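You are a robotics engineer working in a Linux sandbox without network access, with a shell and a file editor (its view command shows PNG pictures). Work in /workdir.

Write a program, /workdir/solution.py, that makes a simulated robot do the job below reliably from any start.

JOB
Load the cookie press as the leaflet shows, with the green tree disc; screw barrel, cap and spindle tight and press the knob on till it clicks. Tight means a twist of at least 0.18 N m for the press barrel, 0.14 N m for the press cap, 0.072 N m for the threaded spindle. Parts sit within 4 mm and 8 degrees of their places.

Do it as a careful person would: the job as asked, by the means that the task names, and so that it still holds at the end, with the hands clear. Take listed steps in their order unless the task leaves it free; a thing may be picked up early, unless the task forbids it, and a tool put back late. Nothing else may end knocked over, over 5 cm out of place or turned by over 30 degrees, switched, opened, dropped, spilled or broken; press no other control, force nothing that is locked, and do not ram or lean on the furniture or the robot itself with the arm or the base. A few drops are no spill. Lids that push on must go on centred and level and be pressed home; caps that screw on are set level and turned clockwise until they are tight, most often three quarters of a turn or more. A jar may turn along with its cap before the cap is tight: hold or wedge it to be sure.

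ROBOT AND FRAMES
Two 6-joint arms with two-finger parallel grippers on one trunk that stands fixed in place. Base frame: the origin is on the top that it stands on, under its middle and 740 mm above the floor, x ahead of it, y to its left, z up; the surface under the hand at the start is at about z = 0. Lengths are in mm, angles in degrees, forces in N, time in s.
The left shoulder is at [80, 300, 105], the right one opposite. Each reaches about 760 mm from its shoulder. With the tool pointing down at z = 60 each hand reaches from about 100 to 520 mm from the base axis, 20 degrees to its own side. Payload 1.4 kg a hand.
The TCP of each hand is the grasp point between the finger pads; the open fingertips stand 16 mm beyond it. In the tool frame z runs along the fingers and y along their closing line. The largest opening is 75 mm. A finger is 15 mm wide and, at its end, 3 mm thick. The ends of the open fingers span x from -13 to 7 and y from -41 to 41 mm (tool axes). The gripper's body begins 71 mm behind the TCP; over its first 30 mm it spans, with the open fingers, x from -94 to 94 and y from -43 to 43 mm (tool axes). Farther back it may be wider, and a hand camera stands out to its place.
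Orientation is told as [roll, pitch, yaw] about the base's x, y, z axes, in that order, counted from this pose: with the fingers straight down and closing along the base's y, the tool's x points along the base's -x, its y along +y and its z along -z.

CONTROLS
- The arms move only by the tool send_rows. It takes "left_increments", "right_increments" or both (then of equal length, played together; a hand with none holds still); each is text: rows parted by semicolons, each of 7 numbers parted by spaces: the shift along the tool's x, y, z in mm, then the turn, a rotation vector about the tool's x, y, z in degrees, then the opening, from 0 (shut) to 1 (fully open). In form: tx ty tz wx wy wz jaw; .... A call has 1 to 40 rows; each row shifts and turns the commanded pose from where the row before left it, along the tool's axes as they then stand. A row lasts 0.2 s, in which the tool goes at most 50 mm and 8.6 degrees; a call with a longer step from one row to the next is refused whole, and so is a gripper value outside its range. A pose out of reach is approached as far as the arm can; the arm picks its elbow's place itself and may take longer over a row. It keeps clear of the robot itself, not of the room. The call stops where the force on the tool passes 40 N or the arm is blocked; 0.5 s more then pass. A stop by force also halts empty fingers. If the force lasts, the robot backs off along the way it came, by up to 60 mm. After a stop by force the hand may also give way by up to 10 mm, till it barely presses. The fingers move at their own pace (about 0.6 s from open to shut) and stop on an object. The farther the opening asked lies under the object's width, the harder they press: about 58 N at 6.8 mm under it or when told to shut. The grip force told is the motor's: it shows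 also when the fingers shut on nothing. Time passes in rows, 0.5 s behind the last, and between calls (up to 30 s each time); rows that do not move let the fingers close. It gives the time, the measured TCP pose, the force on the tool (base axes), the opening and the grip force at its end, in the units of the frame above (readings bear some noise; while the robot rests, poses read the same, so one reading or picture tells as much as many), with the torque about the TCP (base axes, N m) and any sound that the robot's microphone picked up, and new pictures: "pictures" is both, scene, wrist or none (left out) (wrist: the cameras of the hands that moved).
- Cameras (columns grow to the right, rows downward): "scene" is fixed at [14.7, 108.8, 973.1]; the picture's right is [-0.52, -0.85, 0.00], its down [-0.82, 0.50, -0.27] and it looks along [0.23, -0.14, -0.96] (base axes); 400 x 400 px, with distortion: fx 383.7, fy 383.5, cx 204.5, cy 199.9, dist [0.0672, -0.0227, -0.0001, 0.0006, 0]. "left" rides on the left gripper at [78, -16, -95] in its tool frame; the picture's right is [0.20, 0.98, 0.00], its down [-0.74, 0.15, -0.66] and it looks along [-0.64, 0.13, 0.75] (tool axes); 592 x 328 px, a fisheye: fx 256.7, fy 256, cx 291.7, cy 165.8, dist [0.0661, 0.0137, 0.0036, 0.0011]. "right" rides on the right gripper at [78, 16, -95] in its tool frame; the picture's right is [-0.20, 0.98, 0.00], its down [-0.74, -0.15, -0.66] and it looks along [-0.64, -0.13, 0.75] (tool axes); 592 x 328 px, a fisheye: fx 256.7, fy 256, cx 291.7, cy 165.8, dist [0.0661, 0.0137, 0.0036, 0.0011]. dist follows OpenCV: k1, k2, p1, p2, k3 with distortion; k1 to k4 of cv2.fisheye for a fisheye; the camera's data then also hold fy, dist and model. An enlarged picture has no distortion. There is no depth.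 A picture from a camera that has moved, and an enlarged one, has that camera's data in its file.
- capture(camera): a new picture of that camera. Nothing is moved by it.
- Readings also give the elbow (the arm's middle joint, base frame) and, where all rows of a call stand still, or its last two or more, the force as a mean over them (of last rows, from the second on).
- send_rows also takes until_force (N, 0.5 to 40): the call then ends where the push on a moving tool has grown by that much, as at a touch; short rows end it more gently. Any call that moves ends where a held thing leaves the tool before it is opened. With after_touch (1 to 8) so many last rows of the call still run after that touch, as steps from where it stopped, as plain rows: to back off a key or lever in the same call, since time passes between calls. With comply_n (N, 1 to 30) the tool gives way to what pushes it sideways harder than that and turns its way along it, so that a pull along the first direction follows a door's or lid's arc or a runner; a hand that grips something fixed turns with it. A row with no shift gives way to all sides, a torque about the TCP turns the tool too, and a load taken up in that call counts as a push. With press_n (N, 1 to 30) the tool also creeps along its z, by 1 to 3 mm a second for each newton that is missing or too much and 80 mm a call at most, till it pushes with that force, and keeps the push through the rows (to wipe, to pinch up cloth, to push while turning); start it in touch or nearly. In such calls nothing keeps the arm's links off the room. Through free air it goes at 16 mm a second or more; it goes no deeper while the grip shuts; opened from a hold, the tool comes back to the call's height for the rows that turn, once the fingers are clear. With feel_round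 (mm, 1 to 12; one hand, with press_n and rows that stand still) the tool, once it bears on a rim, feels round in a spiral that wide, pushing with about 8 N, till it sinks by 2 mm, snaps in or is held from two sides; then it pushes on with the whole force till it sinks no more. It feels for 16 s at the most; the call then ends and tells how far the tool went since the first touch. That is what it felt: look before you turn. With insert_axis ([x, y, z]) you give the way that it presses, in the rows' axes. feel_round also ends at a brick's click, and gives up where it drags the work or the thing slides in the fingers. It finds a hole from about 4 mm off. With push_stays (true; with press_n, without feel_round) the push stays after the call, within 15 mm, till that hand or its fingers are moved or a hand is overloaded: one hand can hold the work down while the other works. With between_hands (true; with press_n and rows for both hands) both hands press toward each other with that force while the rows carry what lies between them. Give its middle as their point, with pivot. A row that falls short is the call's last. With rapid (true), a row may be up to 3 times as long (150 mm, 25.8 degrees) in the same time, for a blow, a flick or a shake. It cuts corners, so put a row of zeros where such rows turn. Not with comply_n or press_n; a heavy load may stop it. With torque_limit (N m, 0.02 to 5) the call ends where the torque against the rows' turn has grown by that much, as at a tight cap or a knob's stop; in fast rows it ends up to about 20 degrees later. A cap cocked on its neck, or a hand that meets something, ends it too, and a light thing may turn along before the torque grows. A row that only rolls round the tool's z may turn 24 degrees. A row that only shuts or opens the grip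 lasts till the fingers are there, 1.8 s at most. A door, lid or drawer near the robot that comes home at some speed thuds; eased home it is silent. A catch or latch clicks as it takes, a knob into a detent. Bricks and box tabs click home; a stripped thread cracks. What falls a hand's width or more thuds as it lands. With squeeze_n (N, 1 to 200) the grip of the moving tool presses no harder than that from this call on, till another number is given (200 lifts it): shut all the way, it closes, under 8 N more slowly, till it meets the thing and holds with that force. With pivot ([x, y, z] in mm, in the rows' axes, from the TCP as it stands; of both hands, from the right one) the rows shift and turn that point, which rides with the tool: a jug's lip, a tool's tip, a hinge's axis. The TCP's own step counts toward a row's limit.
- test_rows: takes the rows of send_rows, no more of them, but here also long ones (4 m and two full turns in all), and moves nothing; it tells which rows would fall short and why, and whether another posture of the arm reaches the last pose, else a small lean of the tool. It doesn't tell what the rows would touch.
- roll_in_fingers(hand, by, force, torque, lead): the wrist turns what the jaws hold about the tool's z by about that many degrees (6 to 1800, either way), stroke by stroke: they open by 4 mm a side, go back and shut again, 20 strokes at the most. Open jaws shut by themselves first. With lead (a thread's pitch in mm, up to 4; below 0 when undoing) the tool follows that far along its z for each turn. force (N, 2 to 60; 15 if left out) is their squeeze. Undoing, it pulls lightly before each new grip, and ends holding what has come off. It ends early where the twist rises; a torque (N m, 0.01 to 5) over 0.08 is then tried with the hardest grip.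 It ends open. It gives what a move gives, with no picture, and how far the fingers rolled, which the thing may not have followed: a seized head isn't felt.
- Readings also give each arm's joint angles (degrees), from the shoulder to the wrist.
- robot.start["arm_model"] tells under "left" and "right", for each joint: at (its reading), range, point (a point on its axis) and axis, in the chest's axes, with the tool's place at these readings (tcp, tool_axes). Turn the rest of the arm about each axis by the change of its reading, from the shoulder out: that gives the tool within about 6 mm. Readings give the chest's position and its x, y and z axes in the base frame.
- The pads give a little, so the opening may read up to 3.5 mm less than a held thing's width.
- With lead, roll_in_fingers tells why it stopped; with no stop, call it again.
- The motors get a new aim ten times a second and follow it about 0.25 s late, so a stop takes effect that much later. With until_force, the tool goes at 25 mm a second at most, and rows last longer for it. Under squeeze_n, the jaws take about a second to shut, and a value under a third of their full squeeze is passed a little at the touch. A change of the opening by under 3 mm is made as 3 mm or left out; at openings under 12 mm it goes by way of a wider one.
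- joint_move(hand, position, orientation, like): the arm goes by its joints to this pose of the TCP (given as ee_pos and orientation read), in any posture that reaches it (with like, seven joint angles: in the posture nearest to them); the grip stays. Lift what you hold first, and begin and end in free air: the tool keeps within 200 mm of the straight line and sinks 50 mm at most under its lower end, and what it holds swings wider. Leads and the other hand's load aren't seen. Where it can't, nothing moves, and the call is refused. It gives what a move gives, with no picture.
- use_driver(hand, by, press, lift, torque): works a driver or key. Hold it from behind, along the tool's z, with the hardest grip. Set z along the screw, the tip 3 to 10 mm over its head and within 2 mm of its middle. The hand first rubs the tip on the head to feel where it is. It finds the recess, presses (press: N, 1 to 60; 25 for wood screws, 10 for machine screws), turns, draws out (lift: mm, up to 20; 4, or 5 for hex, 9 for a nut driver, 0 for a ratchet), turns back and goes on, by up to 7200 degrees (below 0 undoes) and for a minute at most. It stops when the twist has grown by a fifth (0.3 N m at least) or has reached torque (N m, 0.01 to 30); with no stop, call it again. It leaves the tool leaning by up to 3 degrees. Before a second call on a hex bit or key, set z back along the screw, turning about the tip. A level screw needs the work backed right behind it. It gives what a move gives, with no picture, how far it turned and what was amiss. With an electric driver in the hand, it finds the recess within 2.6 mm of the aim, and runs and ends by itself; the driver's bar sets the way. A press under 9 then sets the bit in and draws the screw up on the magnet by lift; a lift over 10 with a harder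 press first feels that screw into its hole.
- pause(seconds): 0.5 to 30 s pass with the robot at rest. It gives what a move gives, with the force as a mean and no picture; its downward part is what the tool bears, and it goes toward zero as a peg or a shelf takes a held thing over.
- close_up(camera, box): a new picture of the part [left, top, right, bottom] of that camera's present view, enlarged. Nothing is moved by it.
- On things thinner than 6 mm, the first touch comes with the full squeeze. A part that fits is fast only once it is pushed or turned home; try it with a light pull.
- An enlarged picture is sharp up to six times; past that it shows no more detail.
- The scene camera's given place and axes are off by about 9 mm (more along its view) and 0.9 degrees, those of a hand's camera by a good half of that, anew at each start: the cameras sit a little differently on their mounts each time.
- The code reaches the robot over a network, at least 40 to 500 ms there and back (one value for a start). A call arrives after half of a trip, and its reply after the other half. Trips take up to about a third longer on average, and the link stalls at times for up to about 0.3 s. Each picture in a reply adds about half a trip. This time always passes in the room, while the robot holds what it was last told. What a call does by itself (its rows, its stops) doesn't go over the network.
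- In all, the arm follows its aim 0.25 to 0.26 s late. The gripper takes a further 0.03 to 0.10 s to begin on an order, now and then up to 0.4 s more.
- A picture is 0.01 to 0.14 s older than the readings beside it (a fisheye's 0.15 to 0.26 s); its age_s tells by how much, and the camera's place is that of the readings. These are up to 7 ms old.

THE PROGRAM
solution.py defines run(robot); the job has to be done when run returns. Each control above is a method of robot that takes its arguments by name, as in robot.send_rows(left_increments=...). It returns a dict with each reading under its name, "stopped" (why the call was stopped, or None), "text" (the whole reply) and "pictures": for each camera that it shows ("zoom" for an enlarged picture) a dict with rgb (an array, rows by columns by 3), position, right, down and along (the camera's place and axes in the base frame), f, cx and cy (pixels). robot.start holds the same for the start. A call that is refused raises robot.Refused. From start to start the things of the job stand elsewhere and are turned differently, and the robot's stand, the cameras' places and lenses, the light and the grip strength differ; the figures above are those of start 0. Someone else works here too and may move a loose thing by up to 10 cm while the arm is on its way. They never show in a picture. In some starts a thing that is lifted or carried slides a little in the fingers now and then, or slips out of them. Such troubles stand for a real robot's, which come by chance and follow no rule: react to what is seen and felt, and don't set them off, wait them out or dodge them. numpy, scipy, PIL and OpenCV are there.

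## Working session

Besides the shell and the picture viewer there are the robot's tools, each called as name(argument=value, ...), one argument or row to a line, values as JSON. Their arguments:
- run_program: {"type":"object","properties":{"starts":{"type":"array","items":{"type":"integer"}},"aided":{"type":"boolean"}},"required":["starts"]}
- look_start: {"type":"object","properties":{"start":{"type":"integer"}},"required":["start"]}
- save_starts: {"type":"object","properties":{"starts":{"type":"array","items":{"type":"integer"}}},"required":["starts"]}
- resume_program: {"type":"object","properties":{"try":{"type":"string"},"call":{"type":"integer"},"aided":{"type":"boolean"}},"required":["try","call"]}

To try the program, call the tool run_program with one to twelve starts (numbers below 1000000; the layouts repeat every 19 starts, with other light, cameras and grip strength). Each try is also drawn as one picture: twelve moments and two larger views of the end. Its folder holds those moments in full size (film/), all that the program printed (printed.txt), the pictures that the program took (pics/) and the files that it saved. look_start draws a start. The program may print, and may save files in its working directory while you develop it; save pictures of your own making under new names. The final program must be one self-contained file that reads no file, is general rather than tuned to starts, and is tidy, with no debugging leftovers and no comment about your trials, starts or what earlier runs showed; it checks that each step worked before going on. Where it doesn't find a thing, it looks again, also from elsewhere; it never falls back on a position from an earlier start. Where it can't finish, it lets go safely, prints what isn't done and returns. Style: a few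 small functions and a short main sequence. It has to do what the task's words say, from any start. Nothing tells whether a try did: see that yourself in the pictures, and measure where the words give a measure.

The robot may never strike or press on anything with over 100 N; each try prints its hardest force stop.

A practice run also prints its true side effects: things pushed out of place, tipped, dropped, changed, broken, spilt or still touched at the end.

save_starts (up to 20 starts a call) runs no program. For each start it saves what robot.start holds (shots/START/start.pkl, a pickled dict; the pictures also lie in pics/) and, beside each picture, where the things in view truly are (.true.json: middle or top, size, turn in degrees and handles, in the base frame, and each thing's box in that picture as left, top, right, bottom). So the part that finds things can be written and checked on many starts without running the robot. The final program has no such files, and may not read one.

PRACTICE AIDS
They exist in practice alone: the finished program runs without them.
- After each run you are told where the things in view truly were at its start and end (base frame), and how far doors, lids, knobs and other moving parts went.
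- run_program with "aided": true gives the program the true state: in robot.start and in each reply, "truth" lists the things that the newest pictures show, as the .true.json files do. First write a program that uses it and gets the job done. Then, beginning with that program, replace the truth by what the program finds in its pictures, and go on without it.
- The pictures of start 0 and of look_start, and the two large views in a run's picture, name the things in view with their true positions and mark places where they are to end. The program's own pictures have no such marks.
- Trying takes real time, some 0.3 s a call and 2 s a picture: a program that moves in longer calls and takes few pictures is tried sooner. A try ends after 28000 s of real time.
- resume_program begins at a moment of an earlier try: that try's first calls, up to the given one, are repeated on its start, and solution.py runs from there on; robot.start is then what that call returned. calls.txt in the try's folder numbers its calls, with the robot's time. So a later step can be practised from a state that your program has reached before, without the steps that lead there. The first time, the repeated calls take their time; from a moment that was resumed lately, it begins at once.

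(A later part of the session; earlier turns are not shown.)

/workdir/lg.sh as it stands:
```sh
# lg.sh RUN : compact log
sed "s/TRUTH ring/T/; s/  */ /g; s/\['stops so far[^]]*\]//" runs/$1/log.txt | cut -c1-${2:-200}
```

```bash
cd /workdir; sh lg.sh 033_start62 250 | sed -n '/best_turner left pitch 12/,$p' | cut -c1-235 | head -64
```

```text
<< best_turner left pitch 12 span 150
 #248 781.5 l n20 [203.9, 17.9, 157.0] [-0.8, -12.2, 10.8] F [-1.61, 5.1, -3.38] [-0.06, 0.05, -0.07] w 74.6 0.0 
 fit f249_081_barrel follow [0.39, 0.4] at [202.2 16.3 20.6] moved [-1.7 -0.8 0.9] tilt 0.6 by 0.6 | T [ 0. 0. 69.] t0 y104
 fit f249_082_ring find_press [0.28, 0.29] at [203.6 16.1 2.8] moved [ 0.7 -0.2 0.3] tilt 0.3 by 0.3 | T [214. 22. 11.] t0 y-88
 #250 785.0 l n7 [208.7, 18.8, 123.7] [-0.7, -12.3, 10.9] F [-0.5, -0.82, 2.01] [0.03, 0.09, 0.05] w 60.7 0.1 
 #251 790.8 l n26 [210.4, 17.4, 124.5] [-1.2, -12.5, 11.2] F [0.4, -0.5, 2.0] [0.0, 0.0, 0.03] w 60.7 0.0 
 #252 796.7 l n26 [209.0, 19.9, 121.2] [-0.3, -12.1, 10.8] F [-1.4, -0.8, 0.2] [0.02, 0.04, 0.01] w 60.7 0.1 
 #253 798.2 l n3 {'squeeze_n': 200} [209.1, 19.5, 121.0] [-0.2, -12.1, 10.8] F [-2.31, 3.83, 0.12] [0.03, -0.03, 0.04] w 46.5 60.0 
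 #254 799.7 l n4 [208.2, 19.7, 117.5] [0.3, -12.0, 10.5] F [-1.2, -0.2, 22.5] [0.04, -0.01, -0.03] w 46.5 59.5 
 #255 801.2 l n4 [208.1, 21.4, 115.6] [0.4, -12.1, -12.9] F [-1.4, -0.6, 23.5] [-0.14, -0.24, 0.1] w 46.5 59.4 
 #256 802.7 l n4 [208.7, 22.2, 114.4] [0.6, -11.9, -38.0] F [0.1, 2.0, 23.4] [-0.31, -0.04, 0.1] w 46.5 59.0 
 #257 804.2 l n4 [209.8, 22.6, 112.7] [0.4, -12.2, -63.3] F [1.6, 0.9, 26.5] [-0.29, 0.15, 0.11] w 46.5 60.0 
 #258 805.7 l n4 [211.1, 21.4, 109.7] [0.5, -11.4, -88.3] F [1.8, 2.5, 23.2] [-0.21, 0.24, 0.08] w 46.5 60.1 
 #259 807.7 l n4 [212.6, 19.7, 108.2] [0.6, -11.7, -114.5] F [1.5, 1.1, 22.2] [0.07, 0.25, 0.15] w 45.9 59.8 
 #260 809.2 l n4 [213.8, 17.7, 108.4] [0.9, -11.6, -138.4] F [0.3, 1.6, 21.3] [-0.12, -0.01, 0.13] w 45.9 59.9 
 #261 810.7 l n4 [210.3, 16.5, 119.4] [1.2, -12.8, -139.9] F [1.8, -2.2, 0.2] [0.0, 0.0, 0.05] w 45.9 59.7 
<< stroke 150 deg [0.1 0.1 0.11 0.08 0.15 0.13] base 0.11 | T [207. 21. 19.] t1 y-89 | T [ 1. 0. 76.] t1 y-36
 #262 812.2 l n3 [210.7, 16.0, 120.6] [1.4, -12.8, -139.9] F [0.77, -0.69, -2.89] [-0.03, 0.01, 0.06] w 61.1 0.0 
 #263 818.5 l n28 [207.1, 20.7, 119.4] [-0.1, -12.1, 7.7] F [-2.93, 5.33, -3.09] [-0.1, 0.06, -0.1] w 61.1 0.1 
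 fit f264_083_barrel follow [0.37, 0.38] at [197. 16.2 18.5] moved [-3.8 -1.2 -0.9] tilt 0.6 by 0.6 | T [ 0. 0. 68.] t0 y-36
 fit f264_084_ring find_press [0.32, 0.32] at [197.4 15.7 3.2] moved [-0.1 -0.4 0.7] tilt 0.2 by 0.2 | T [207. 21. 11.] t0 y-89
 #265 821.3 l n3 [203.7, 18.2, 119.4] [-0.3, -12.3, 7.8] F [1.52, -1.34, 0.74] [-0.02, 0.05, -0.04] w 61.1 0.0 
 #266 822.8 l n3 {'squeeze_n': 200} [203.9, 18.7, 119.5] [-0.5, -12.5, 7.9] F [2.79, -4.51, 3.05] [0.13, 0.09, -0.04] w 46.5 59.9 
 #267 824.3 l n4 [204.2, 19.2, 115.2] [0.1, -12.4, 8.0] F [-1.3, 0.2, 22.4] [0.14, 0.01, -0.03] w 46.5 59.2 
 #268 825.8 l n4 [204.0, 19.4, 113.5] [0.0, -12.4, -15.9] F [-0.3, 0.6, 22.4] [0.01, -0.19, 0.14] w 46.5 59.9 
 #269 827.3 l n4 [204.1, 19.0, 111.5] [0.0, -12.6, -41.0] F [0.6, -1.1, 25.0] [-0.05, -0.07, 0.11] w 46.5 59.9 
 #270 828.8 l n4 [204.4, 18.4, 110.4] [-0.1, -12.7, -66.0] F [0.4, 0.1, 26.5] [0.01, 0.11, 0.09] w 46.5 60.0 
 #271 830.2 l n4 [204.7, 17.7, 109.3] [-0.1, -12.7, -90.9] F [0.8, 1.5, 27.6] [-0.06, 0.17, 0.1] w 46.5 59.5 
 #272 831.7 l n4 [203.8, 16.7, 106.9] [0.3, -12.7, -116.1] F [0.7, 1.2, 24.8] [0.09, 0.29, 0.09] w 46.5 60.2 
 #273 833.2 l n4 [204.2, 16.3, 106.1] [0.4, -12.6, -141.3] F [0.2, -0.3, 25.6] [0.34, 0.15, 0.06] w 46.5 59.6 
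 #274 834.7 l n4 [204.3, 15.1, 116.7] [1.2, -12.8, -142.6] F [0.0, -0.4, 0.3] [-0.04, -0.01, 0.05] w 46.5 59.7 
<< stroke 150 deg [0.14 0.11 0.09 0.1 0.09 0.06] base 0.10 | T [205. 23. 15.] t0 y-89 | T [ 0. -1. 71.] t0 y172
 #275 836.2 l n3 [204.3, 15.4, 117.9] [1.5, -12.8, -142.6] F [2.33, -3.52, -0.12] [0.02, 0.0, 0.04] w 61.4 0.1 
 #276 842.7 l n29 [201.7, 18.6, 116.7] [-0.1, -12.1, 10.5] F [-2.8, 5.19, -2.97] [-0.09, 0.02, -0.05] w 61.4 0.0 
 fit f277_085_barrel follow [0.39, 0.39] at [193.4 18.5 17.8] moved [-1.5 2.4 0.5] tilt 0.6 by 0.6 | T [ 0. 0. 67.] t0 y172
 fit f277_086_ring find_press [0.33, 0.33] at [194.6 18.3 2.1] moved [ 0.7 -0.1 -0.6] tilt 0.1 by 0.1 | T [203. 23. 11.] t0 y-90
 #278 845.3 l n3 [199.0, 21.1, 117.1] [-0.2, -12.1, 10.8] F [3.15, -5.28, 1.89] [-0.08, 0.06, -0.08] w 61.4 0.0 
 #279 851.2 l n26 [199.5, 20.8, 117.7] [-0.5, -12.2, 10.8] F [-1.1, 0.8, -1.0] [-0.02, -0.02, -0.03] w 61.4 0.0 
 #280 852.7 l n3 {'squeeze_n': 200} [199.4, 20.4, 117.7] [-0.5, -12.3, 10.8] F [-0.65, 0.53, -0.06] [-0.02, -0.01, -0.01] w 46.5 60.3 
 #281 854.2 l n4 [199.7, 21.8, 113.7] [0.1, -12.1, 10.8] F [-2.8, 0.1, 22.0] [0.08, -0.28, -0.02] w 46.5 60.5 
 #282 855.7 l n4 [199.3, 22.8, 111.8] [0.0, -12.2, -13.2] F [-1.3, -0.8, 25.4] [0.17, -0.1, 0.08] w 46.5 60.0 
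 #283 857.2 l n4 [199.6, 22.9, 110.3] [0.0, -12.3, -38.1] F [0.2, 0.2, 25.1] [-0.02, -0.18, 0.07] w 46.5 60.0 
 #284 858.7 l n4 [200.8, 22.7, 109.2] [-0.1, -12.5, -63.1] F [0.7, -0.4, 26.3] [0.01, 0.01, 0.13] w 46.5 59.8 
 #285 860.2 l n4 [201.2, 22.0, 107.2] [-0.1, -12.1, -88.2] F [0.6, 1.5, 23.8] [-0.18, 0.15, 0.15] w 46.5 59.9 
 #286 861.7 l n4 [201.8, 20.6, 104.9] [0.1, -12.6, -113.1] F [2.1, 1.3, 23.9] [0.03, 0.28, 0.1] w 46.5 60.7 
 #287 863.2 l n4 [201.3, 19.8, 104.6] [0.7, -12.5, -138.4] F [1.5, 1.2, 23.8] [0.23, 0.21, 0.08] w 46.5 60.3 
 #288 864.7 l n4 [199.7, 19.0, 116.2] [1.3, -12.8, -140.2] F [1.2, -1.3, -0.1] [-0.05, -0.05, 0.01] w 46.5 60.4 
<< stroke 150 deg [0.08 0.07 0.13 0.15 0.1 0.08] base 0.10 | T [199. 25. 16.] t0 y-90 | T [ 0. 0. 71.] t0 y25
 #289 866.1 l n3 [200.0, 18.1, 118.2] [1.4, -12.8, -140.1] F [-0.28, 1.2, -3.24] [-0.03, 0.0, 0.05] w 61.4 0.1 
 #290 872.5 l n28 [196.7, 23.7, 114.4] [-0.2, -12.0, 7.5] F [-2.78, 4.75, -2.67] [-0.06, 0.07, -0.08] w 61.4 0.0 
 fit f291_087_barrel follow [0.38, 0.41] at [186.7 19.3 16.8] moved [-2.8 -0.4 0.3] tilt 1.5 by 1.5 | T [ 0. 0. 66.] t0 y25
 fit f291_088_ring find_press [0.33, 0.33] at [189.5 20.1 3.2] moved [1.4 0.5 0.7] tilt 0.2 by 0.2 | T [199. 25. 11.] t0 y-91
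 #292 875.1 l n3 [193.4, 23.1, 114.9] [-0.1, -11.9, 7.6] F [2.54, -3.22, 0.74] [-0.08, 0.07, -0.06] w 61.4 0.0 
 #293 881.0 l n26 [194.1, 21.7, 117.1] [-0.8, -12.2, 7.8] F [0.7, -3.6, 2.8] [0.03, 0.04, 0.03] w 61.4 0.1 
 #294 882.5 l n3 {'squeeze_n': 200} [193.9, 21.8, 117.3] [-0.9, -12.2, 7.8] F [1.94, -4.0, 2.71] [0.06, -0.01, -0.02] w 46.2 59.8 
 #295 883.9 l n4 [193.8, 22.1, 113.6] [-0.1, -12.0, 7.5] F [-1.1, 1.6, 21.8] [-0.2, -0.18, 0.0] w 46.2 60.2 
 #296 885.5 l n4 [193.1, 24.0, 110.7] [0.1, -12.0, -16.5] F [-0.1, -0.2, 25.2] [-0.15, -0.13, 0.1] w 46.2 59.7 
 #297 887.0 l n4 [193.6, 24.4, 109.6] [0.2, -12.6, -41.1] F [2.3, 1.1, 26.2] [-0.28, 0.16, 0.11] w 45.9 59.4 
 #298 888.5 l n4 [194.7, 24.2, 109.3] [0.0, -12.6, -66.0] F [1.4, 1.3, 25.0] [-0.21, 0.21, 0.15] w 45.9 58.8 
 #299 890.0 l n4 [195.6, 23.5, 108.6] [0.2, -12.4, -91.0] F [2.6, 3.3, 29.9] [-0.21, 0.36, 0.12] w 45.9 58.5 
 #300 891.5 l n4 [194.4, 17.8, 108.1] [0.7, -13.7, -115.3] F [3.0, -2.1, 33.5] [0.21, 0.42, 0.27] w 46.2 59.6 
 #301 893.0 l n4 [188.7, 13.3, 108.1] [0.7, -15.1, -140.2] F [-0.5, 0.1, 27.1] [0.27, 0.22, 0.32] w 46.2 59.8 
 #302 894.5 l n4 [193.0, 15.6, 115.7] [1.8, -14.0, -143.1] F [2.9, -6.3, 0.9] [-0.11, 0.1, 0.01] w 46.2 59.8 
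<< stroke 150 deg [0.1 0.11 0.15 0.12 0.27 0.32] base 0.10 | T [192. 22. 12.] t1 y-132 | T [-1. -1. 66.] t1 y-127
```

```bash
cd /workdir; cat off.py | head -80; ls tmp | head -80; diff tmp/src_029/q_screw.py src/q_screw.py
```

```text
"""offline helpers"""
from dev import *
import glob, json, types
from mont import mont, scatter
def tru(s): return truth({'truth':json.load(open(f'/workdir/shots/{s%19}/pics/000_scene.true.json'))['things']})
def survey(s):
    f=glob.glob(f'/workdir/runs/00[678]_start{s}/survey.pkl')[0]
    vs,st=pickle.load(open(f,'rb')); rb=types.SimpleNamespace(start=st)
    tb=Table(); arms=[Arm(rb,'left',tb),Arm(rb,'right',tb)]
    return arms,[thaw(d,arms[d['name']=='right']) for d in vs]
def calibrated(s):
    vs,st=pickle.load(open(f'/workdir/cal/{s}.pkl','rb')); rb=types.SimpleNamespace(start=st)
    tb=Table(); arms=[Arm(rb,'left',tb),Arm(rb,'right',tb)]; views=[thaw(d,arms[d['name']=='right']) for d in vs]
    for v in views: v.arm.offsets=v.offsets; v.arm.mount=v.mount
    return arms,views
import os
def ref_table(s,tb):
    P,G=pickle.load(open(f'/workdir/ref/{s}.pkl','rb')); T=tru(s)
    for n in P: tb.parts[n]=Part(n,frame=P[n])
    t=T['leaflet']; R=turn((t['yaw']+90)*UP); foot=np.array(t['centre'])*[1,1,0]-96*R[:,0]
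    Rl=R@turn(25*Y); tb.leaflet=(G@pose(foot+Rl@[40,0,146],Rl),np.array([40,210,150]))
    for k in (-62,62): tb.fixtures.append(pillar('disc2',carry(G,(T['disc']['centre']+k*turn(T['disc']['yaw']*UP)@X)*[1,1,0]),24,24))
    return G
def setup(robot):
    s=int(os.getcwd().split('start')[-1]); robot=Spy(robot)
    vs,st=pickle.load(open(f'/workdir/cal/{s}.pkl','rb')); tb=Table(); now=robot.start; robot.start=st
    arms=[Arm(robot,'left',tb),Arm(robot,'right',tb)]; robot.start=now
    for d in vs: a=arms[d['name']=='right']; a.offsets=d['offsets']; a.mount=d['mount']
    for a in arms: a.read(now); a.order=a.reading; a.goal=a.q
    ref_table(s,tb); watch(robot); return robot,arms,tb

def watch(robot):
    """log every single-view fit with an overlay"""
    plain=core.fit; count=[0]
    def fit(parts,views,*a,**k):
        f0=parts[0].frame.copy(); c0=parts[0].middle; m=plain(parts,views,*a,**k); p=parts[0]
        if len(views)<=2:
            count[0]+=1; name=f'f{robot.n:03d}_{count[0]:02d}_{p.name}'
            cv2.imwrite(name+'.jpg',draw(views[-1],parts,others=k.get('others',a[3] if len(a)>3 else ())),[1,90])
            log('  fit',name,round(m,2),'at',np.round(p.at(0),1),'moved',np.round(p.middle-c0,1),'tilt',round(angle(p.axis,UP),1),'by',round(angle(p.axis,f0[:3,2]),1))
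        return m
    core.fit=fit
def rel(robot,*names):
    T=robot.truth; r=np.array(T['ring']['centre'])
    log('  TRUTH ring',r,T['ring']['yaw'],T['ring']['tilt'],*[f"{n} {np.array(T[n]['centre'])-r*[1,1,0]} yaw {T[n]['yaw']} tilt {T[n]['tilt']}" for n in names])

def mark(robot,arms,tb,name,**extra):
    """checkpoint for resume_program"""
    keep=[(a.robot,a.reply,a.lens) for a in arms]
    for a in arms: a.robot=None; a.reply=None
    pickle.dump((arms,tb,robot.n,robot.truth,extra),open(f'{name}.pkl','wb'))
    for a,k in zip(arms,keep): a.robot,a.reply,a.lens=k
    log('MARK',name,robot.n); print('MARK',name,robot.n)
def resume(robot,path):
    robot=Spy(robot); arms,tb,robot.n,robot.truth,extra=pickle.load(open(f'/workdir/runs/{path}.pkl','rb'))
    for a in arms: a.robot=robot
    watch(robot); return robot,arms,tb
def trace():
    plain=Arm.send
    def send(a,postures,**k):
        r=plain(a,postures,**k); log('      order-q',postures[-1]-a.q,'goal-q',a.goal-a.q,'tcp miss',a.aim[:3,3]-a.tool[:3,3]); return r
    Arm.send=send

def torques():
    plain=Arm.send; f=open('tau.txt','w')
    def send(a,postures,**k):
        r=plain(a,postures,**k); T,P,A=a.links.forward(a.q)
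        tau=np.cross(A,T[:3,3]-P)@a.force/1000+A@a.moment
        print(a.robot.n,*np.round(postures[-1]-a.q,3),*np.round(tau,3),file=f,flush=True); return r
    Arm.send=send

def picture(path):
    p=json.load(open(path+'.json')); p['rgb']=cv2.imread(path+'.png')[...,::-1].copy(); return p
def state(run,step):
    arms,tb,n,tr=pickle.load(open(f'/workdir/runs/{run}/at_{step}.pkl','rb')); return arms,tb
def zooms(run):
    """call number -> picture path"""
    calls=[int(l.split()[0]) for l in open(f'/workdir/runs/{run}/calls.txt') if 'close_up' in l]
    return dict(zip(calls,sorted((f[:-4] for f in glob.glob(f'/workdir/runs/{run}/pics/*_zoom.png')),key=lambda f:int(os.path.basename(f).split('_')[0]))))
a.png
a.txt
b.png
b.txt
c.png
d0.txt
d1.txt
dbg.py
dbg2.py
dbg_route.py
dry0.txt
dry1.txt
dry10.txt
dry11.txt
dry12.txt
dry13.txt
dry14.txt
dry15.txt
dry16.txt
dry17.txt
dry18.txt
dry2.txt
dry3.txt
dry4.txt
dry5.txt
dry6.txt
dry7.txt
dry8.txt
dry9.txt
dryb.py
fake1_start0
fake1_start1
fake1_start10
fake1_start11
fake1_start12
fake1_start13
fake1_start14
fake1_start15
fake1_start16
fake1_start17
fake1_start18
fake1_start2
fake1_start3
fake1_start4
fake1_start5
fake1_start6
fake1_start7
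fake1_start8
fake1_start9
fake_start0
fake_start1
fake_start10
fake_start11
fake_start12
fake_start13
fake_start14
fake_start15
fake_start16
fake_start17
fake_start18
fake_start2
fake_start3
fake_start4
fake_start5
fake_start6
fake_start7
fake_start8
fake_start9
look
m.png
m0.png
m10.png
m2.png
o1
o17.txt
o2
sol_dev.py
src_024
src_025
src_027
9c9
<     "spindle": Thread(GRIPS["spindle"]._replace(pitches=(25, 30, 20, 36, 45)), 4, 0.072, 19),
---
>     "spindle": Thread(GRIPS["spindle"]._replace(pitches=(25, 30, 20, 36, 45)), 4, 0.072, 22),
37,38c37,42
<     push, pieces, lead = force, int(span / 26 + 1), THREADS[part.name].lead
<     arm.move(rest=3, push=np.linspace(0, push, 4))
---
>     pieces, lead, sink = int(span / 26 + 1), THREADS[part.name].lead, 0
> 
>     def postures(angles, sink):
>         frames = spun(lifted(part.frame, -lead * angles / 360 - sink), start - angles)
>         return arm.joints(frames @ np.linalg.inv(hold))[0]
>     arm.move(rest=3, push=np.linspace(0, force, 4))
40,42c44,45
<         push = np.clip(push + 0.6 * (force - arm.force[2]), 0.5 * force, 1.6 * force)
<         tools = spun(lifted(part.frame, -lead * angles / 360), start - angles) @ np.linalg.inv(hold)
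<         arm.move(arm.joints(tools)[0], push=push)
---
>         sink = np.clip(sink + 0.3 * (force - arm.force[2]), -3, 8)
>         arm.move(postures(angles, sink), push=force)
46c49,50
<     arm.move(rest=3, push=np.linspace(push, 0, 5)[1:])
---
>     arm.move(postures(angles[-1:], 0), rest=3, push=np.linspace(force, 0, 5)[1:])
>     part.turned += angles[-1]
71c75
<     go(arms, arm, backed(gripping(start), 35))
---
>     go(arm, backed(gripping(start), 35))
74,75c78,80
<     left = (max(part.level - place.seat, 0) / thread.lead + 1) * 360
<     while left > 0 and span > 20:
---
>     full = (place.rest - place.seat) / thread.lead * 360
>     limit = max(full, part.turned) + 360
>     while part.turned < limit and span > 20:
80c85
<         left, part.level = left - (start - yaw), max(part.level - thread.lead * (start - yaw) / 360, place.seat)
---
>         part.level = max(part.level - thread.lead * (start - yaw) / 360, place.seat)
88c93
<         if is_tight(part) and part.level < place.seat + 2.5:
---
>         if is_tight(part) and (part.level < place.seat + 1.5 or part.turned > 0.8 * full):
```

```bash
cd /workdir; grep -l "torque_limit" runs/*/calls.txt | head -30; grep -l "press_n" runs/*/calls.txt | head
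```

```text
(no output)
```

```bash
cd /workdir; for r in runs/029_* runs/033_*; do b=$(basename $r); echo -n "$b "; sh lg.sh $b 400 | sed -n '/assemble.*BARREL/,/assemble.*DOUGH/p' | grep "<< stroke" | tail -1 | cut -c10-120 | tr '\n' ' ';  sh lg.sh $b 400 | sed -n '/assemble.*BARREL/,/assemble.*DOUGH/p' | grep -B4 "<< stroke" | tail -5 | head -3 | sed 's/.* F \[[^,]*,[^,]*, \([^]]*\)\].* w \(.*\)/\1 (\2)/' | tr '\n' ' '; echo; done
```

```text
029_start34  125 deg [0.13 0.09 0.1 0.11 0.34 0.35] base 0.09 | T [236. -62. 12.] t0 y-111 | T [ 0. 0. 65.] t0 y97 24.7 (46.5 60.1 ) 25.6 (46.5 59.6 ) 23.3 (46.5 60.0 ) 
029_start35  50 deg [0.14 0.09 0.16 0.29 0.34 0.32] base 0.11 | T [265. -39. 14.] t1 y-138 | T [-1. 0. 68.] t1 y40 23.2 (46.5 50.3 ) 22.0 (46.4 49.8 ) 23.5 (46.1 49.3 ) 
029_start36  150 deg [0.14 0.12 0.12 0.27 0.32 0.35] base 0.10 | T [170. 17. 11.] t0 y-131 | T [ 0. 0. 65.] t0 y-175 26.9 (46.0 53.1 ) 30.1 (46.0 53.2 ) 32.6 (46.0 53.6 ) 
029_start37  150 deg [0.1 0.12 0.1 0.25 0.32 0.31] base 0.08 | T [194. -83. 12.] t1 y-116 | T [ 0. 0. 66.] t1 y-146 24.7 (46.1 54.6 ) 26.4 (46.1 54.2 ) 26.7 (46.1 54.3 ) 
029_start38  150 deg [0.11 0.12 0.1 0.18 0.46 0.32] base 0.11 | T [186. -52. 11.] t0 y-149 | T [ 0. 0. 65.] t0 y45 24.6 (46.1 57.7 ) 32.5 (46.1 58.3 ) 27.7 (46.1 58.1 ) 
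029_start39  150 deg [0.09 0.13 0.1 0.29 0.33 0.41] base 0.11 | T [ 242. -162. 11.] t0 y-147 | T [ 0. 0. 65.] t0 y-65 25.4 (45.9 56.2 ) 31.2 (45.9 55.8 ) 28.1 (45.9 55.9 ) 
029_start40  125 deg [0.14 0.06 0.1 0.13 0.33 0.44] base 0.10 | T [233. -31. 12.] t0 y-106 | T [ 0. 0. 66.] t0 y123 24.2 (46.4 57.7 ) 28.3 (46.4 57.4 ) 27.5 (46.4 58.2 ) 
029_start41  150 deg [0.08 0.11 0.09 0.3 0.38 0.38] base 0.10 | T [261. -45. 11.] t0 y-150 | T [ 0. 0. 65.] t0 y-79 23.1 (46.1 49.6 ) 26.3 (46.1 49.2 ) 27.8 (46.1 49.6 ) 
029_start42  150 deg [0.12 0.1 0.09 0.22 0.33 0.32] base 0.10 | T [243. -25. 13.] t1 y-126 | T [-1. 0. 67.] t1 y-168 25.2 (46.0 56.9 ) 25.7 (46.2 56.9 ) 23.4 (46.0 56.9 ) 
029_start43  150 deg [0.11 0.11 0.12 0.25 0.33 0.35] base 0.10 | T [207. 22. 11.] t0 y-131 | T [ 0. 0. 65.] t0 y-59 30.4 (46.4 60.1 ) 26.0 (45.9 57.4 ) 26.2 (45.9 57.0 ) 
029_start44  125 deg [-0.01 0.1 0.09 0.1 0.34 0.38] base 0.09 | T [267. -48. 11.] t0 y-98 | T [ 0. 0. 65.] t0 y-30 26.7 (46.1 58.6 ) 26.1 (46.1 58.8 ) 30.0 (46.0 59.0 ) 
029_start45  125 deg [0.07 0.06 0.11 0.1 0.34 0.41] base 0.09 | T [223. -96. 11.] t0 y-119 | T [ 0. 0. 65.] t0 y169 23.6 (46.1 53.9 ) 31.1 (46.1 53.9 ) 27.8 (46.1 53.9 ) 
033_start47  150 deg [0.09 0.11 0.12 0.19 0.34 0.38] base 0.10 | T [181. 10. 12.] t2 y-165 | T [-1. 0. 66.] t2 y-60 27.3 (46.1 59.8 ) 29.2 (46.1 59.8 ) 28.4 (46.1 59.5 ) 
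033_start48  125 deg [0.16 0.08 0.08 0.12 0.43 0.38] base 0.11 | T [244. -92. 12.] t1 y-139 | T [ 1. 1. 66.] t1 y160 28.3 (46.4 53.4 ) 28.7 (46.4 53.5 ) 24.4 (46.4 53.9 ) 
033_start50  50 deg [0.1 0.22 0.28 0.32 0.32 0.34] base 0.11 | T [230. -45. 14.] t2 y148 | T [-1. -1. 68.] t2 y-131 22.2 (46.4 49.6 ) 22.6 (46.3 50.1 ) 25.3 (46.3 49.7 ) 
033_start51  150 deg [0.08 0.12 0.1 0.23 0.36 0.34] base 0.09 | T [255. -26. 12.] t1 y-165 | T [-1. 0. 66.] t1 y-166 25.8 (46.0 50.7 ) 27.8 (46.0 50.1 ) 31.3 (46.0 50.8 ) 
033_start53  150 deg [0.09 0.11 0.09 0.24 0.33 0.33] base 0.10 | T [234. -55. 17.] t1 y-128 | T [ 1. 1. 71.] t1 y80 26.2 (46.5 60.1 ) 22.1 (46.2 59.4 ) 21.8 (45.9 58.0 ) 
033_start55  150 deg [0.13 0.13 0.13 0.06 0.35 0.34] base 0.11 | T [159. 12. 15.] t2 y-111 | T [-1. -1. 69.] t2 y-177 28.1 (46.1 51.5 ) 28.2 (46.1 51.5 ) 27.8 (46.1 51.7 ) 
033_start56  125 deg [0.08 0.1 0.12 0.11 0.47 0.38] base 0.10 | T [204. -96. 13.] t1 y-102 | T [ 1. 1. 67.] t1 y87 28.1 (46.2 55.3 ) 29.4 (46.2 55.5 ) 29.3 (46.2 55.4 ) 
033_start57  125 deg [0.1 0.12 0.1 0.1 0.32 0.44] base 0.10 | T [192. -57. 12.] t1 y-121 | T [ 0. 1. 66.] t1 y47 24.1 (45.9 57.0 ) 27.7 (45.9 57.8 ) 31.4 (45.9 57.8 ) 
033_start58  150 deg [0.08 0.06 0.13 0.23 0.37 0.35] base 0.11 | T [ 235. -157. 14.] t3 y-150 | T [ 2. -2. 68.] t3 y-65 27.4 (46.1 54.9 ) 25.4 (46.1 54.2 ) 25.9 (46.1 54.0 ) 
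033_start60  125 deg [0.08 0.12 0.09 0.14 0.39 0.34] base 0.11 | T [255. -54. 13.] t2 y-131 | T [ 1. 1. 67.] t2 y-52 24.8 (46.2 48.7 ) 29.7 (46.2 48.2 ) 26.1 (46.2 48.9 ) 
033_start62  50 deg [0.24 0.24 0.24 0.21 0.32 0.34] base 0.10 | T [173. 12. 12.] t1 y-55 | T [ 0. -1. 65.] t1 y-54 23.0 (46.2 59.7 ) 22.3 (45.9 58.1 ) 24.5 (45.9 58.0 ) 
033_start63  150 deg [0.08 0.09 0.07 0.28 0.35 0.31] base 0.09 | T [268. -56. 12.] t2 y-121 | T [ 2. -1. 66.] t2 y-55 28.8 (46.0 58.5 ) 28.2 (46.0 58.7 ) 30.5 (46.0 58.3 ) 
```

```bash
cd /workdir; for r in runs/033_*; do b=$(basename $r); echo "$b $(sh lg.sh $b 400 | sed -n '/assemble.*SPINDLE/,/assemble.*KNOB/p' | grep best_turner | tail -1)"; sh lg.sh $b 400 | sed -n '/assemble.*SPINDLE/,/assemble.*KNOB/p' | grep "<< stroke" | tail -3 | cut -c10-120; done; sh lg.sh 033_start60 250 | sed -n '/assemble.*SPINDLE/,/assemble.*KNOB/p' | tail -42 | cut -c1-200
```

```text
033_start47 << best_turner right pitch 30 span 78
 90 deg [0.07 0.08 0.15 0.11 0.11 0.09] base 0.11 | T [183. 2. 11.] t0 y129 | T [ -1. 1. 167.] t0 y37
 90 deg [0.11 0.09 0.12 0.1 0.1 0.18] base 0.11 | T [183. 1. 11.] t0 y127 | T [ -2. 0. 166.] t0 y-53
 68 deg [0.1 0.1 0.18 0.2 0.22 0.26] base 0.11 | T [171. -7. 11.] t1 y75 | T [ 2. 3. 166.] t1 y-119
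033_start48 << best_turner right pitch 30 span 84
 96 deg [0.11 0.11 0.1 0.12 0.09 0.12] base 0.11 | T [ 241. -104. 11.] t0 y170 | T [ 0. 1. 167.] t1 y106
 96 deg [0.09 0.12 0.11 0.11 0.07 0.16] base 0.11 | T [ 241. -105. 11.] t0 y168 | T [ -1. 1. 166.] t1 y10
 72 deg [0.11 0.07 0.16 0.19 0.26 0.33] base 0.11 | T [ 227. -115. 12.] t3 y115 | T [ 6. 5. 167.] t3 y-58
033_start50 << best_turner right pitch 30 span 84
 96 deg [0.06 0.06 0.09 0.09 0.06 0.09] base 0.08 | T [232. -60. 11.] t0 y97 | T [ 0. 0. 167.] t0 y58
 96 deg [0.06 0.09 0.1 0.05 0.1 0.05] base 0.08 | T [232. -61. 11.] t0 y96 | T [ 0. 0. 166.] t0 y-38
 48 deg [0.1 0.05 0.1 0.05 0.21 0.19] base 0.08 | T [229. -71. 12.] t1 y72 | T [ 0. 4. 166.] t1 y-83
033_start51 << best_turner right pitch 30 span 90
 102 deg [0.11 0.13 0.1 0.14 0.11 0.16] base 0.10 | T [250. -37. 11.] t0 y139 | T [ 0. 0. 167.] t0 y36
 102 deg [0.11 0.16 0.14 0.13 0.1 0.18] base 0.10 | T [250. -38. 11.] t0 y137 | T [ 0. 0. 166.] t0 y-67
 43 deg [0.14 0.13 0.1 0.18 0.24 0.24] base 0.10 | T [247. -51. 12.] t2 y106 | T [ 1. 6. 166.] t2 y-103
033_start53 << best_turner left pitch 30 span 84
 96 deg [0.13 0.11 0.11 0.09 0.09 0.09] base 0.10 | T [227. -61. 11.] t0 y-173 | T [ 0. 0. 167.] t0 y104
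 96 deg [0.09 0.09 0.14 0.08 0.11 0.16] base 0.10 | T [227. -60. 11.] t0 y-173 | T [ 0. 0. 166.] t0 y8
 96 deg [0.11 0.16 0.13 0.09 0.33 0.21] base 0.10 | T [227. -57. 11.] t0 y172 | T [ 0. -1. 166.] t0 y-76
033_start55 << best_turner right pitch 30 span 78
 90 deg [0.08 0.11 0.1 0.12 0.09 0.13] base 0.08 | T [157. -4. 11.] t0 y-146 | T [ 0. 1. 167.] t0 y66
 90 deg [0.09 0.13 0.07 0.09 0.08 0.07] base 0.08 | T [157. -4. 11.] t0 y-146 | T [ 0. 1. 166.] t0 y-22
 68 deg [0.09 0.08 0.07 0.12 0.18 0.18] base 0.08 | T [155. -13. 11.] t1 y-169 | T [ 0. 2. 166.] t1 y-88
033_start56 << best_turner left pitch 36 span 90
 102 deg [0.17 0.18 0.14 0.14 0.13 0.16] base 0.14 | T [ 195. -101. 11.] t0 y-155 | T [ 0. 0. 167.] t0 y102
 102 deg [0.13 0.16 0.17 0.13 0.17 0.2 ] base 0.14 | T [ 195. -101. 11.] t0 y-155 | T [ 0. 0. 166.] t0 y0
 76 deg [0.13 0.17 0.2 0.18 0.24 0.35] base 0.14 | T [196. -99. 11.] t0 y-169 | T [ -1. 0. 166.] t0 y-76
033_start57 << best_turner left pitch 36 span 84
 102 deg [0.08 0.06 0.12 0.11 0.11 0.11] base 0.09 | T [187. -51. 11.] t0 y-163 | T [ 1. 0. 167.] t0 y46
 90 deg [0.11 0.11 0.1 0.07 0.08 0.21] base 0.09 | T [188. -51. 11.] t0 y-164 | T [ 0. 0. 166.] t0 y-44
 45 deg [0.1 0.07 0.08 0.21 0.19 0.38] base 0.09 | T [188. -42. 11.] t1 y158 | T [ -1. -3. 166.] t1 y-88
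033_start58 << best_turner right pitch 36 span 72
 84 deg [0.13 0.11 0.15 0.17 0.13 0.14] base 0.13 | T [ 229. -172. 11.] t0 y151 | T [ -1. 0. 166.] t0 y29
 84 deg [0.13 0.14 0.15 0.12 0.22 0.46] base 0.13 | T [ 224. -173. 11.] t0 y137 | T [ 1. 1. 166.] t0 y-49
 39 deg [0.15 0.12 0.22 0.46 0.25 0.33] base 0.13 | T [ 213. -177. 12.] t1 y98 | T [ 3. 1. 166.] t1 y-88
033_start60 << best_turner right pitch 30 span 84
 96 deg [0.06 0.09 0.11 0.09 0.08 0.09] base 0.10 | T [270. -65. 11.] t0 y-171 | T [ 0. 0. 167.] t0 y10
 96 deg [0.08 0.09 0.07 0.06 0.15 0.12] base 0.10 | T [269. -65. 11.] t0 y-171 | T [ 0. 0. 166.] t0 y-77
 48 deg [0.07 0.06 0.15 0.12 0.21 0.28] base 0.10 | T [261. -76. 12.] t2 y150 | T [ 3. 3. 166.] t2 y-118
033_start62 << best_turner right pitch 30 span 90
 102 deg [0.13 0.12 0.09 0.12 0.12 0.12] base 0.11 | T [176. 0. 11.] t0 y-103 | T [ 0. 1. 166.] t0 y1
 102 deg [0.12 0.12 0.14 0.19 0.18 0.27] base 0.11 | T [168. -2. 11.] t1 y-142 | T [ 1. 1. 166.] t1 y-101
 51 deg [0.14 0.19 0.18 0.27 0.24 0.29] base 0.11 | T [163. -18. 12.] t3 y170 | T [ 1. 7. 167.] t3 y-149
033_start63 
 #589 1590.9 r n26 [273.5, -64.1, 209.6] [-2.3, -30.4, 99.1] F [1.6, 0.4, 2.7] [-0.03, -0.01, 0.01] w 38.3 0.1 
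 #590 1596.8 r n26 [272.4, -66.5, 205.8] [-1.3, -30.4, 98.3] F [-1.3, 0.5, -0.5] [-0.07, 0.02, -0.03] w 38.3 0.0 
 #591 1598.2 r n3 {'squeeze_n': 200} [271.9, -65.7, 205.8] [-1.3, -30.4, 98.4] F [2.95, 2.32, 4.78] [-0.18, 0.13, -0.03] w 20.5 49.2 
 #592 1599.6 r n4 [270.1, -68.6, 202.3] [-0.6, -29.4, 98.0] F [2.5, 1.3, 18.9] [0.13, 0.22, 0.04] w 20.5 49.9 
 #593 1601.0 r n4 [266.9, -69.2, 201.8] [-0.8, -29.6, 75.9] F [2.3, 1.2, 17.6] [0.13, 0.11, 0.11] w 20.5 49.9 
 #594 1602.4 r n4 [264.6, -67.9, 201.0] [-0.8, -29.4, 51.7] F [1.5, 1.0, 18.0] [0.18, 0.08, 0.09] w 20.5 50.0 
 #595 1603.8 r n4 [264.1, -65.4, 199.4] [-0.5, -29.4, 27.7] F [2.4, -0.5, 17.4] [0.08, -0.07, 0.08] w 20.5 50.2 
 #596 1605.4 r n4 [263.8, -63.9, 198.0] [-0.5, -29.5, 3.3] F [1.1, -0.7, 18.6] [-0.05, -0.09, 0.09] w 20.5 49.9 
 #597 1606.8 r n4 [266.3, -61.8, 205.1] [0.1, -30.5, 1.8] F [-0.9, -3.5, -0.5] [0.08, -0.08, 0.08] w 20.5 50.4 
<< stroke 96 deg [0.06 0.09 0.11 0.09 0.08 0.09] base 0.10 | T [270. -65. 11.] t0 y-171 | T [ 0. 0. 167.] t0 y10
 #598 1608.6 r n3 [266.4, -61.9, 204.9] [0.1, -30.5, 1.8] F [0.4, -0.58, 0.03] [-0.02, 0.0, 0.01] w 37.5 0.1 
 #599 1613.2 r n20 [269.8, -63.7, 205.5] [-1.4, -30.6, 98.4] F [-4.84, -2.15, -4.83] [0.0, -0.06, -0.1] w 37.5 0.1 
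 fit f600_220_spindle follow [0.5, 0.51] at [272.9 -67.6 112.1] moved [ 0.5 -0.5 -0.2] tilt 0.7 by 0.7 | T [ 0. 0. 167.] t0 y10
 fit f600_221_ring find_press [0.58, 0.58] at [271.7 -67.3 -0.3] moved [-1.7 0.2 -0.2] tilt 0.5 by 0.5 | T [270. -65. 11.] t0 y-171
 #601 1615.5 r n3 [270.3, -64.6, 205.4] [-1.4, -30.6, 98.5] F [-3.8, -1.36, -3.4] [0.01, -0.07, -0.07] w 37.5 0.0 
 #602 1616.9 r n3 {'squeeze_n': 200} [269.7, -63.8, 205.7] [-1.4, -30.6, 98.7] F [-2.86, -1.56, -0.59] [0.03, 0.04, -0.05] w 20.8 49.9 
 #603 1618.3 r n4 [269.3, -67.1, 202.9] [-0.8, -29.6, 98.3] F [1.6, 1.8, 18.8] [0.08, 0.24, -0.07] w 20.8 49.6 
 #604 1619.8 r n4 [266.2, -68.8, 201.3] [-0.7, -29.9, 75.8] F [2.1, 1.2, 17.8] [0.05, 0.14, 0.07] w 20.8 50.1 
 #605 1621.2 r n4 [263.5, -67.7, 199.4] [-0.8, -29.7, 51.8] F [3.2, 1.4, 19.2] [-0.01, 0.11, 0.06] w 20.8 49.7 
 #606 1622.5 r n4 [264.5, -64.9, 198.8] [-0.7, -29.6, 28.1] F [1.5, 0.1, 18.4] [0.15, 0.02, 0.15] w 20.8 50.0 
 #607 1624.0 r n4 [264.4, -63.3, 197.9] [-0.7, -30.1, 4.1] F [1.6, -1.6, 19.2] [0.14, -0.07, 0.12] w 20.5 50.1 
 #608 1625.4 r n4 [266.7, -62.0, 203.8] [0.0, -30.8, 1.8] F [3.3, 4.0, 2.7] [0.05, -0.06, 0.08] w 20.5 50.2 
<< stroke 96 deg [0.08 0.09 0.07 0.06 0.15 0.12] base 0.10 | T [269. -65. 11.] t0 y-171 | T [ 0. 0. 166.] t0 y-77
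 #609 1627.2 r n3 [266.9, -62.0, 203.6] [-0.1, -30.8, 1.8] F [0.35, -0.17, -0.34] [-0.01, 0.01, -0.02] w 38.3 0.1 
 #610 1631.8 r n20 [270.5, -62.6, 204.5] [-1.6, -30.8, 98.6] F [-4.8, -2.32, -4.51] [0.03, -0.07, -0.09] w 38.3 0.1 
 fit f611_222_spindle follow [0.48, 0.49] at [273.1 -67.8 111. ] moved [ 0.3 -0.6 -0.6] tilt 0.7 by 0.7 | T [ 0. 0. 166.] t0 y-77
 fit f611_223_ring find_press [0.57, 0.57] at [272.2 -67.6 -0.4] moved [-1.4 0.1 -0.3] tilt 0.5 by 0.5 | T [269. -65. 11.] t0 y-171
 #612 1634.2 r n3 [270.0, -63.4, 203.7] [-1.5, -30.7, 98.6] F [1.6, 2.22, 1.44] [-0.06, 0.03, -0.05] w 38.3 0.1 
 #613 1640.0 r n26 [270.6, -65.0, 205.6] [-1.5, -30.5, 98.6] F [1.0, 0.2, -0.3] [0.0, 0.02, -0.01] w 38.3 0.1 
 #614 1641.4 r n3 {'squeeze_n': 200} [270.7, -65.0, 205.6] [-1.5, -30.5, 98.5] F [0.38, 0.13, 0.41] [0.01, -0.02, 0.0] w 20.8 50.1 
 #615 1642.8 r n4 [270.0, -68.7, 202.7] [-1.0, -29.6, 98.1] F [0.9, 2.0, 18.6] [0.1, 0.22, -0.04] w 20.8 50.0 
 #616 1644.2 r n4 [265.8, -73.7, 199.8] [-1.0, -28.6, 75.9] F [2.9, -0.4, 19.6] [0.13, 0.2, 0.21] w 20.5 50.4 
 #617 1645.6 r n4 [258.1, -77.1, 197.2] [-1.0, -27.4, 52.3] F [0.9, -1.2, 23.4] [0.26, -0.04, 0.28] w 20.5 49.8 
 #618 1647.0 r n4 [264.2, -70.9, 205.1] [-0.8, -29.3, 50.2] F [-3.3, -5.2, 2.1] [-0.2, 0.23, 0.08] w 20.5 49.7 
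<< stroke 48 deg [0.07 0.06 0.15 0.12 0.21 0.28] base 0.10 | T [261. -76. 12.] t2 y150 | T [ 3. 3. 166.] t2 y-118
 #619 1648.8 r n3 [264.0, -70.8, 205.6] [-0.7, -29.4, 50.2] F [-0.14, -0.81, -0.3] [0.01, 0.03, -0.03] w 38.3 0.1 
 #620 1651.8 r n12 [267.3, -71.3, 205.4] [-1.3, -30.6, 98.3] F [-4.53, -1.84, -4.44] [-0.04, -0.07, -0.07] w 38.3 0.0 
 fit f621_224_spindle follow [0.49, 0.51] at [263.5 -79.2 111.4] moved [-5. -4.6 -0.2] tilt 0.9 by 0.9 | T [ 0. 0. 166.] t0 y-118
 fit f621_225_ring find_press [0.56, 0.55] at [262.2 -78.1 -0. ] moved [-1.8 0.5 0.2] tilt 0.6 by 0.6 | T [261. -76. 11.] t0 y150
 #622 1654.7 r n6 [268.4, -86.6, 231.1] [-1.6, -30.3, 98.6] F [-4.82, -1.95, -4.58] [-0.01, -0.06, -0.08] w 38.3 0.1 
<< assemble | T [ 0. 0. 166.] t0 y-118
>> assemble 622 KNOB cpu 218
```

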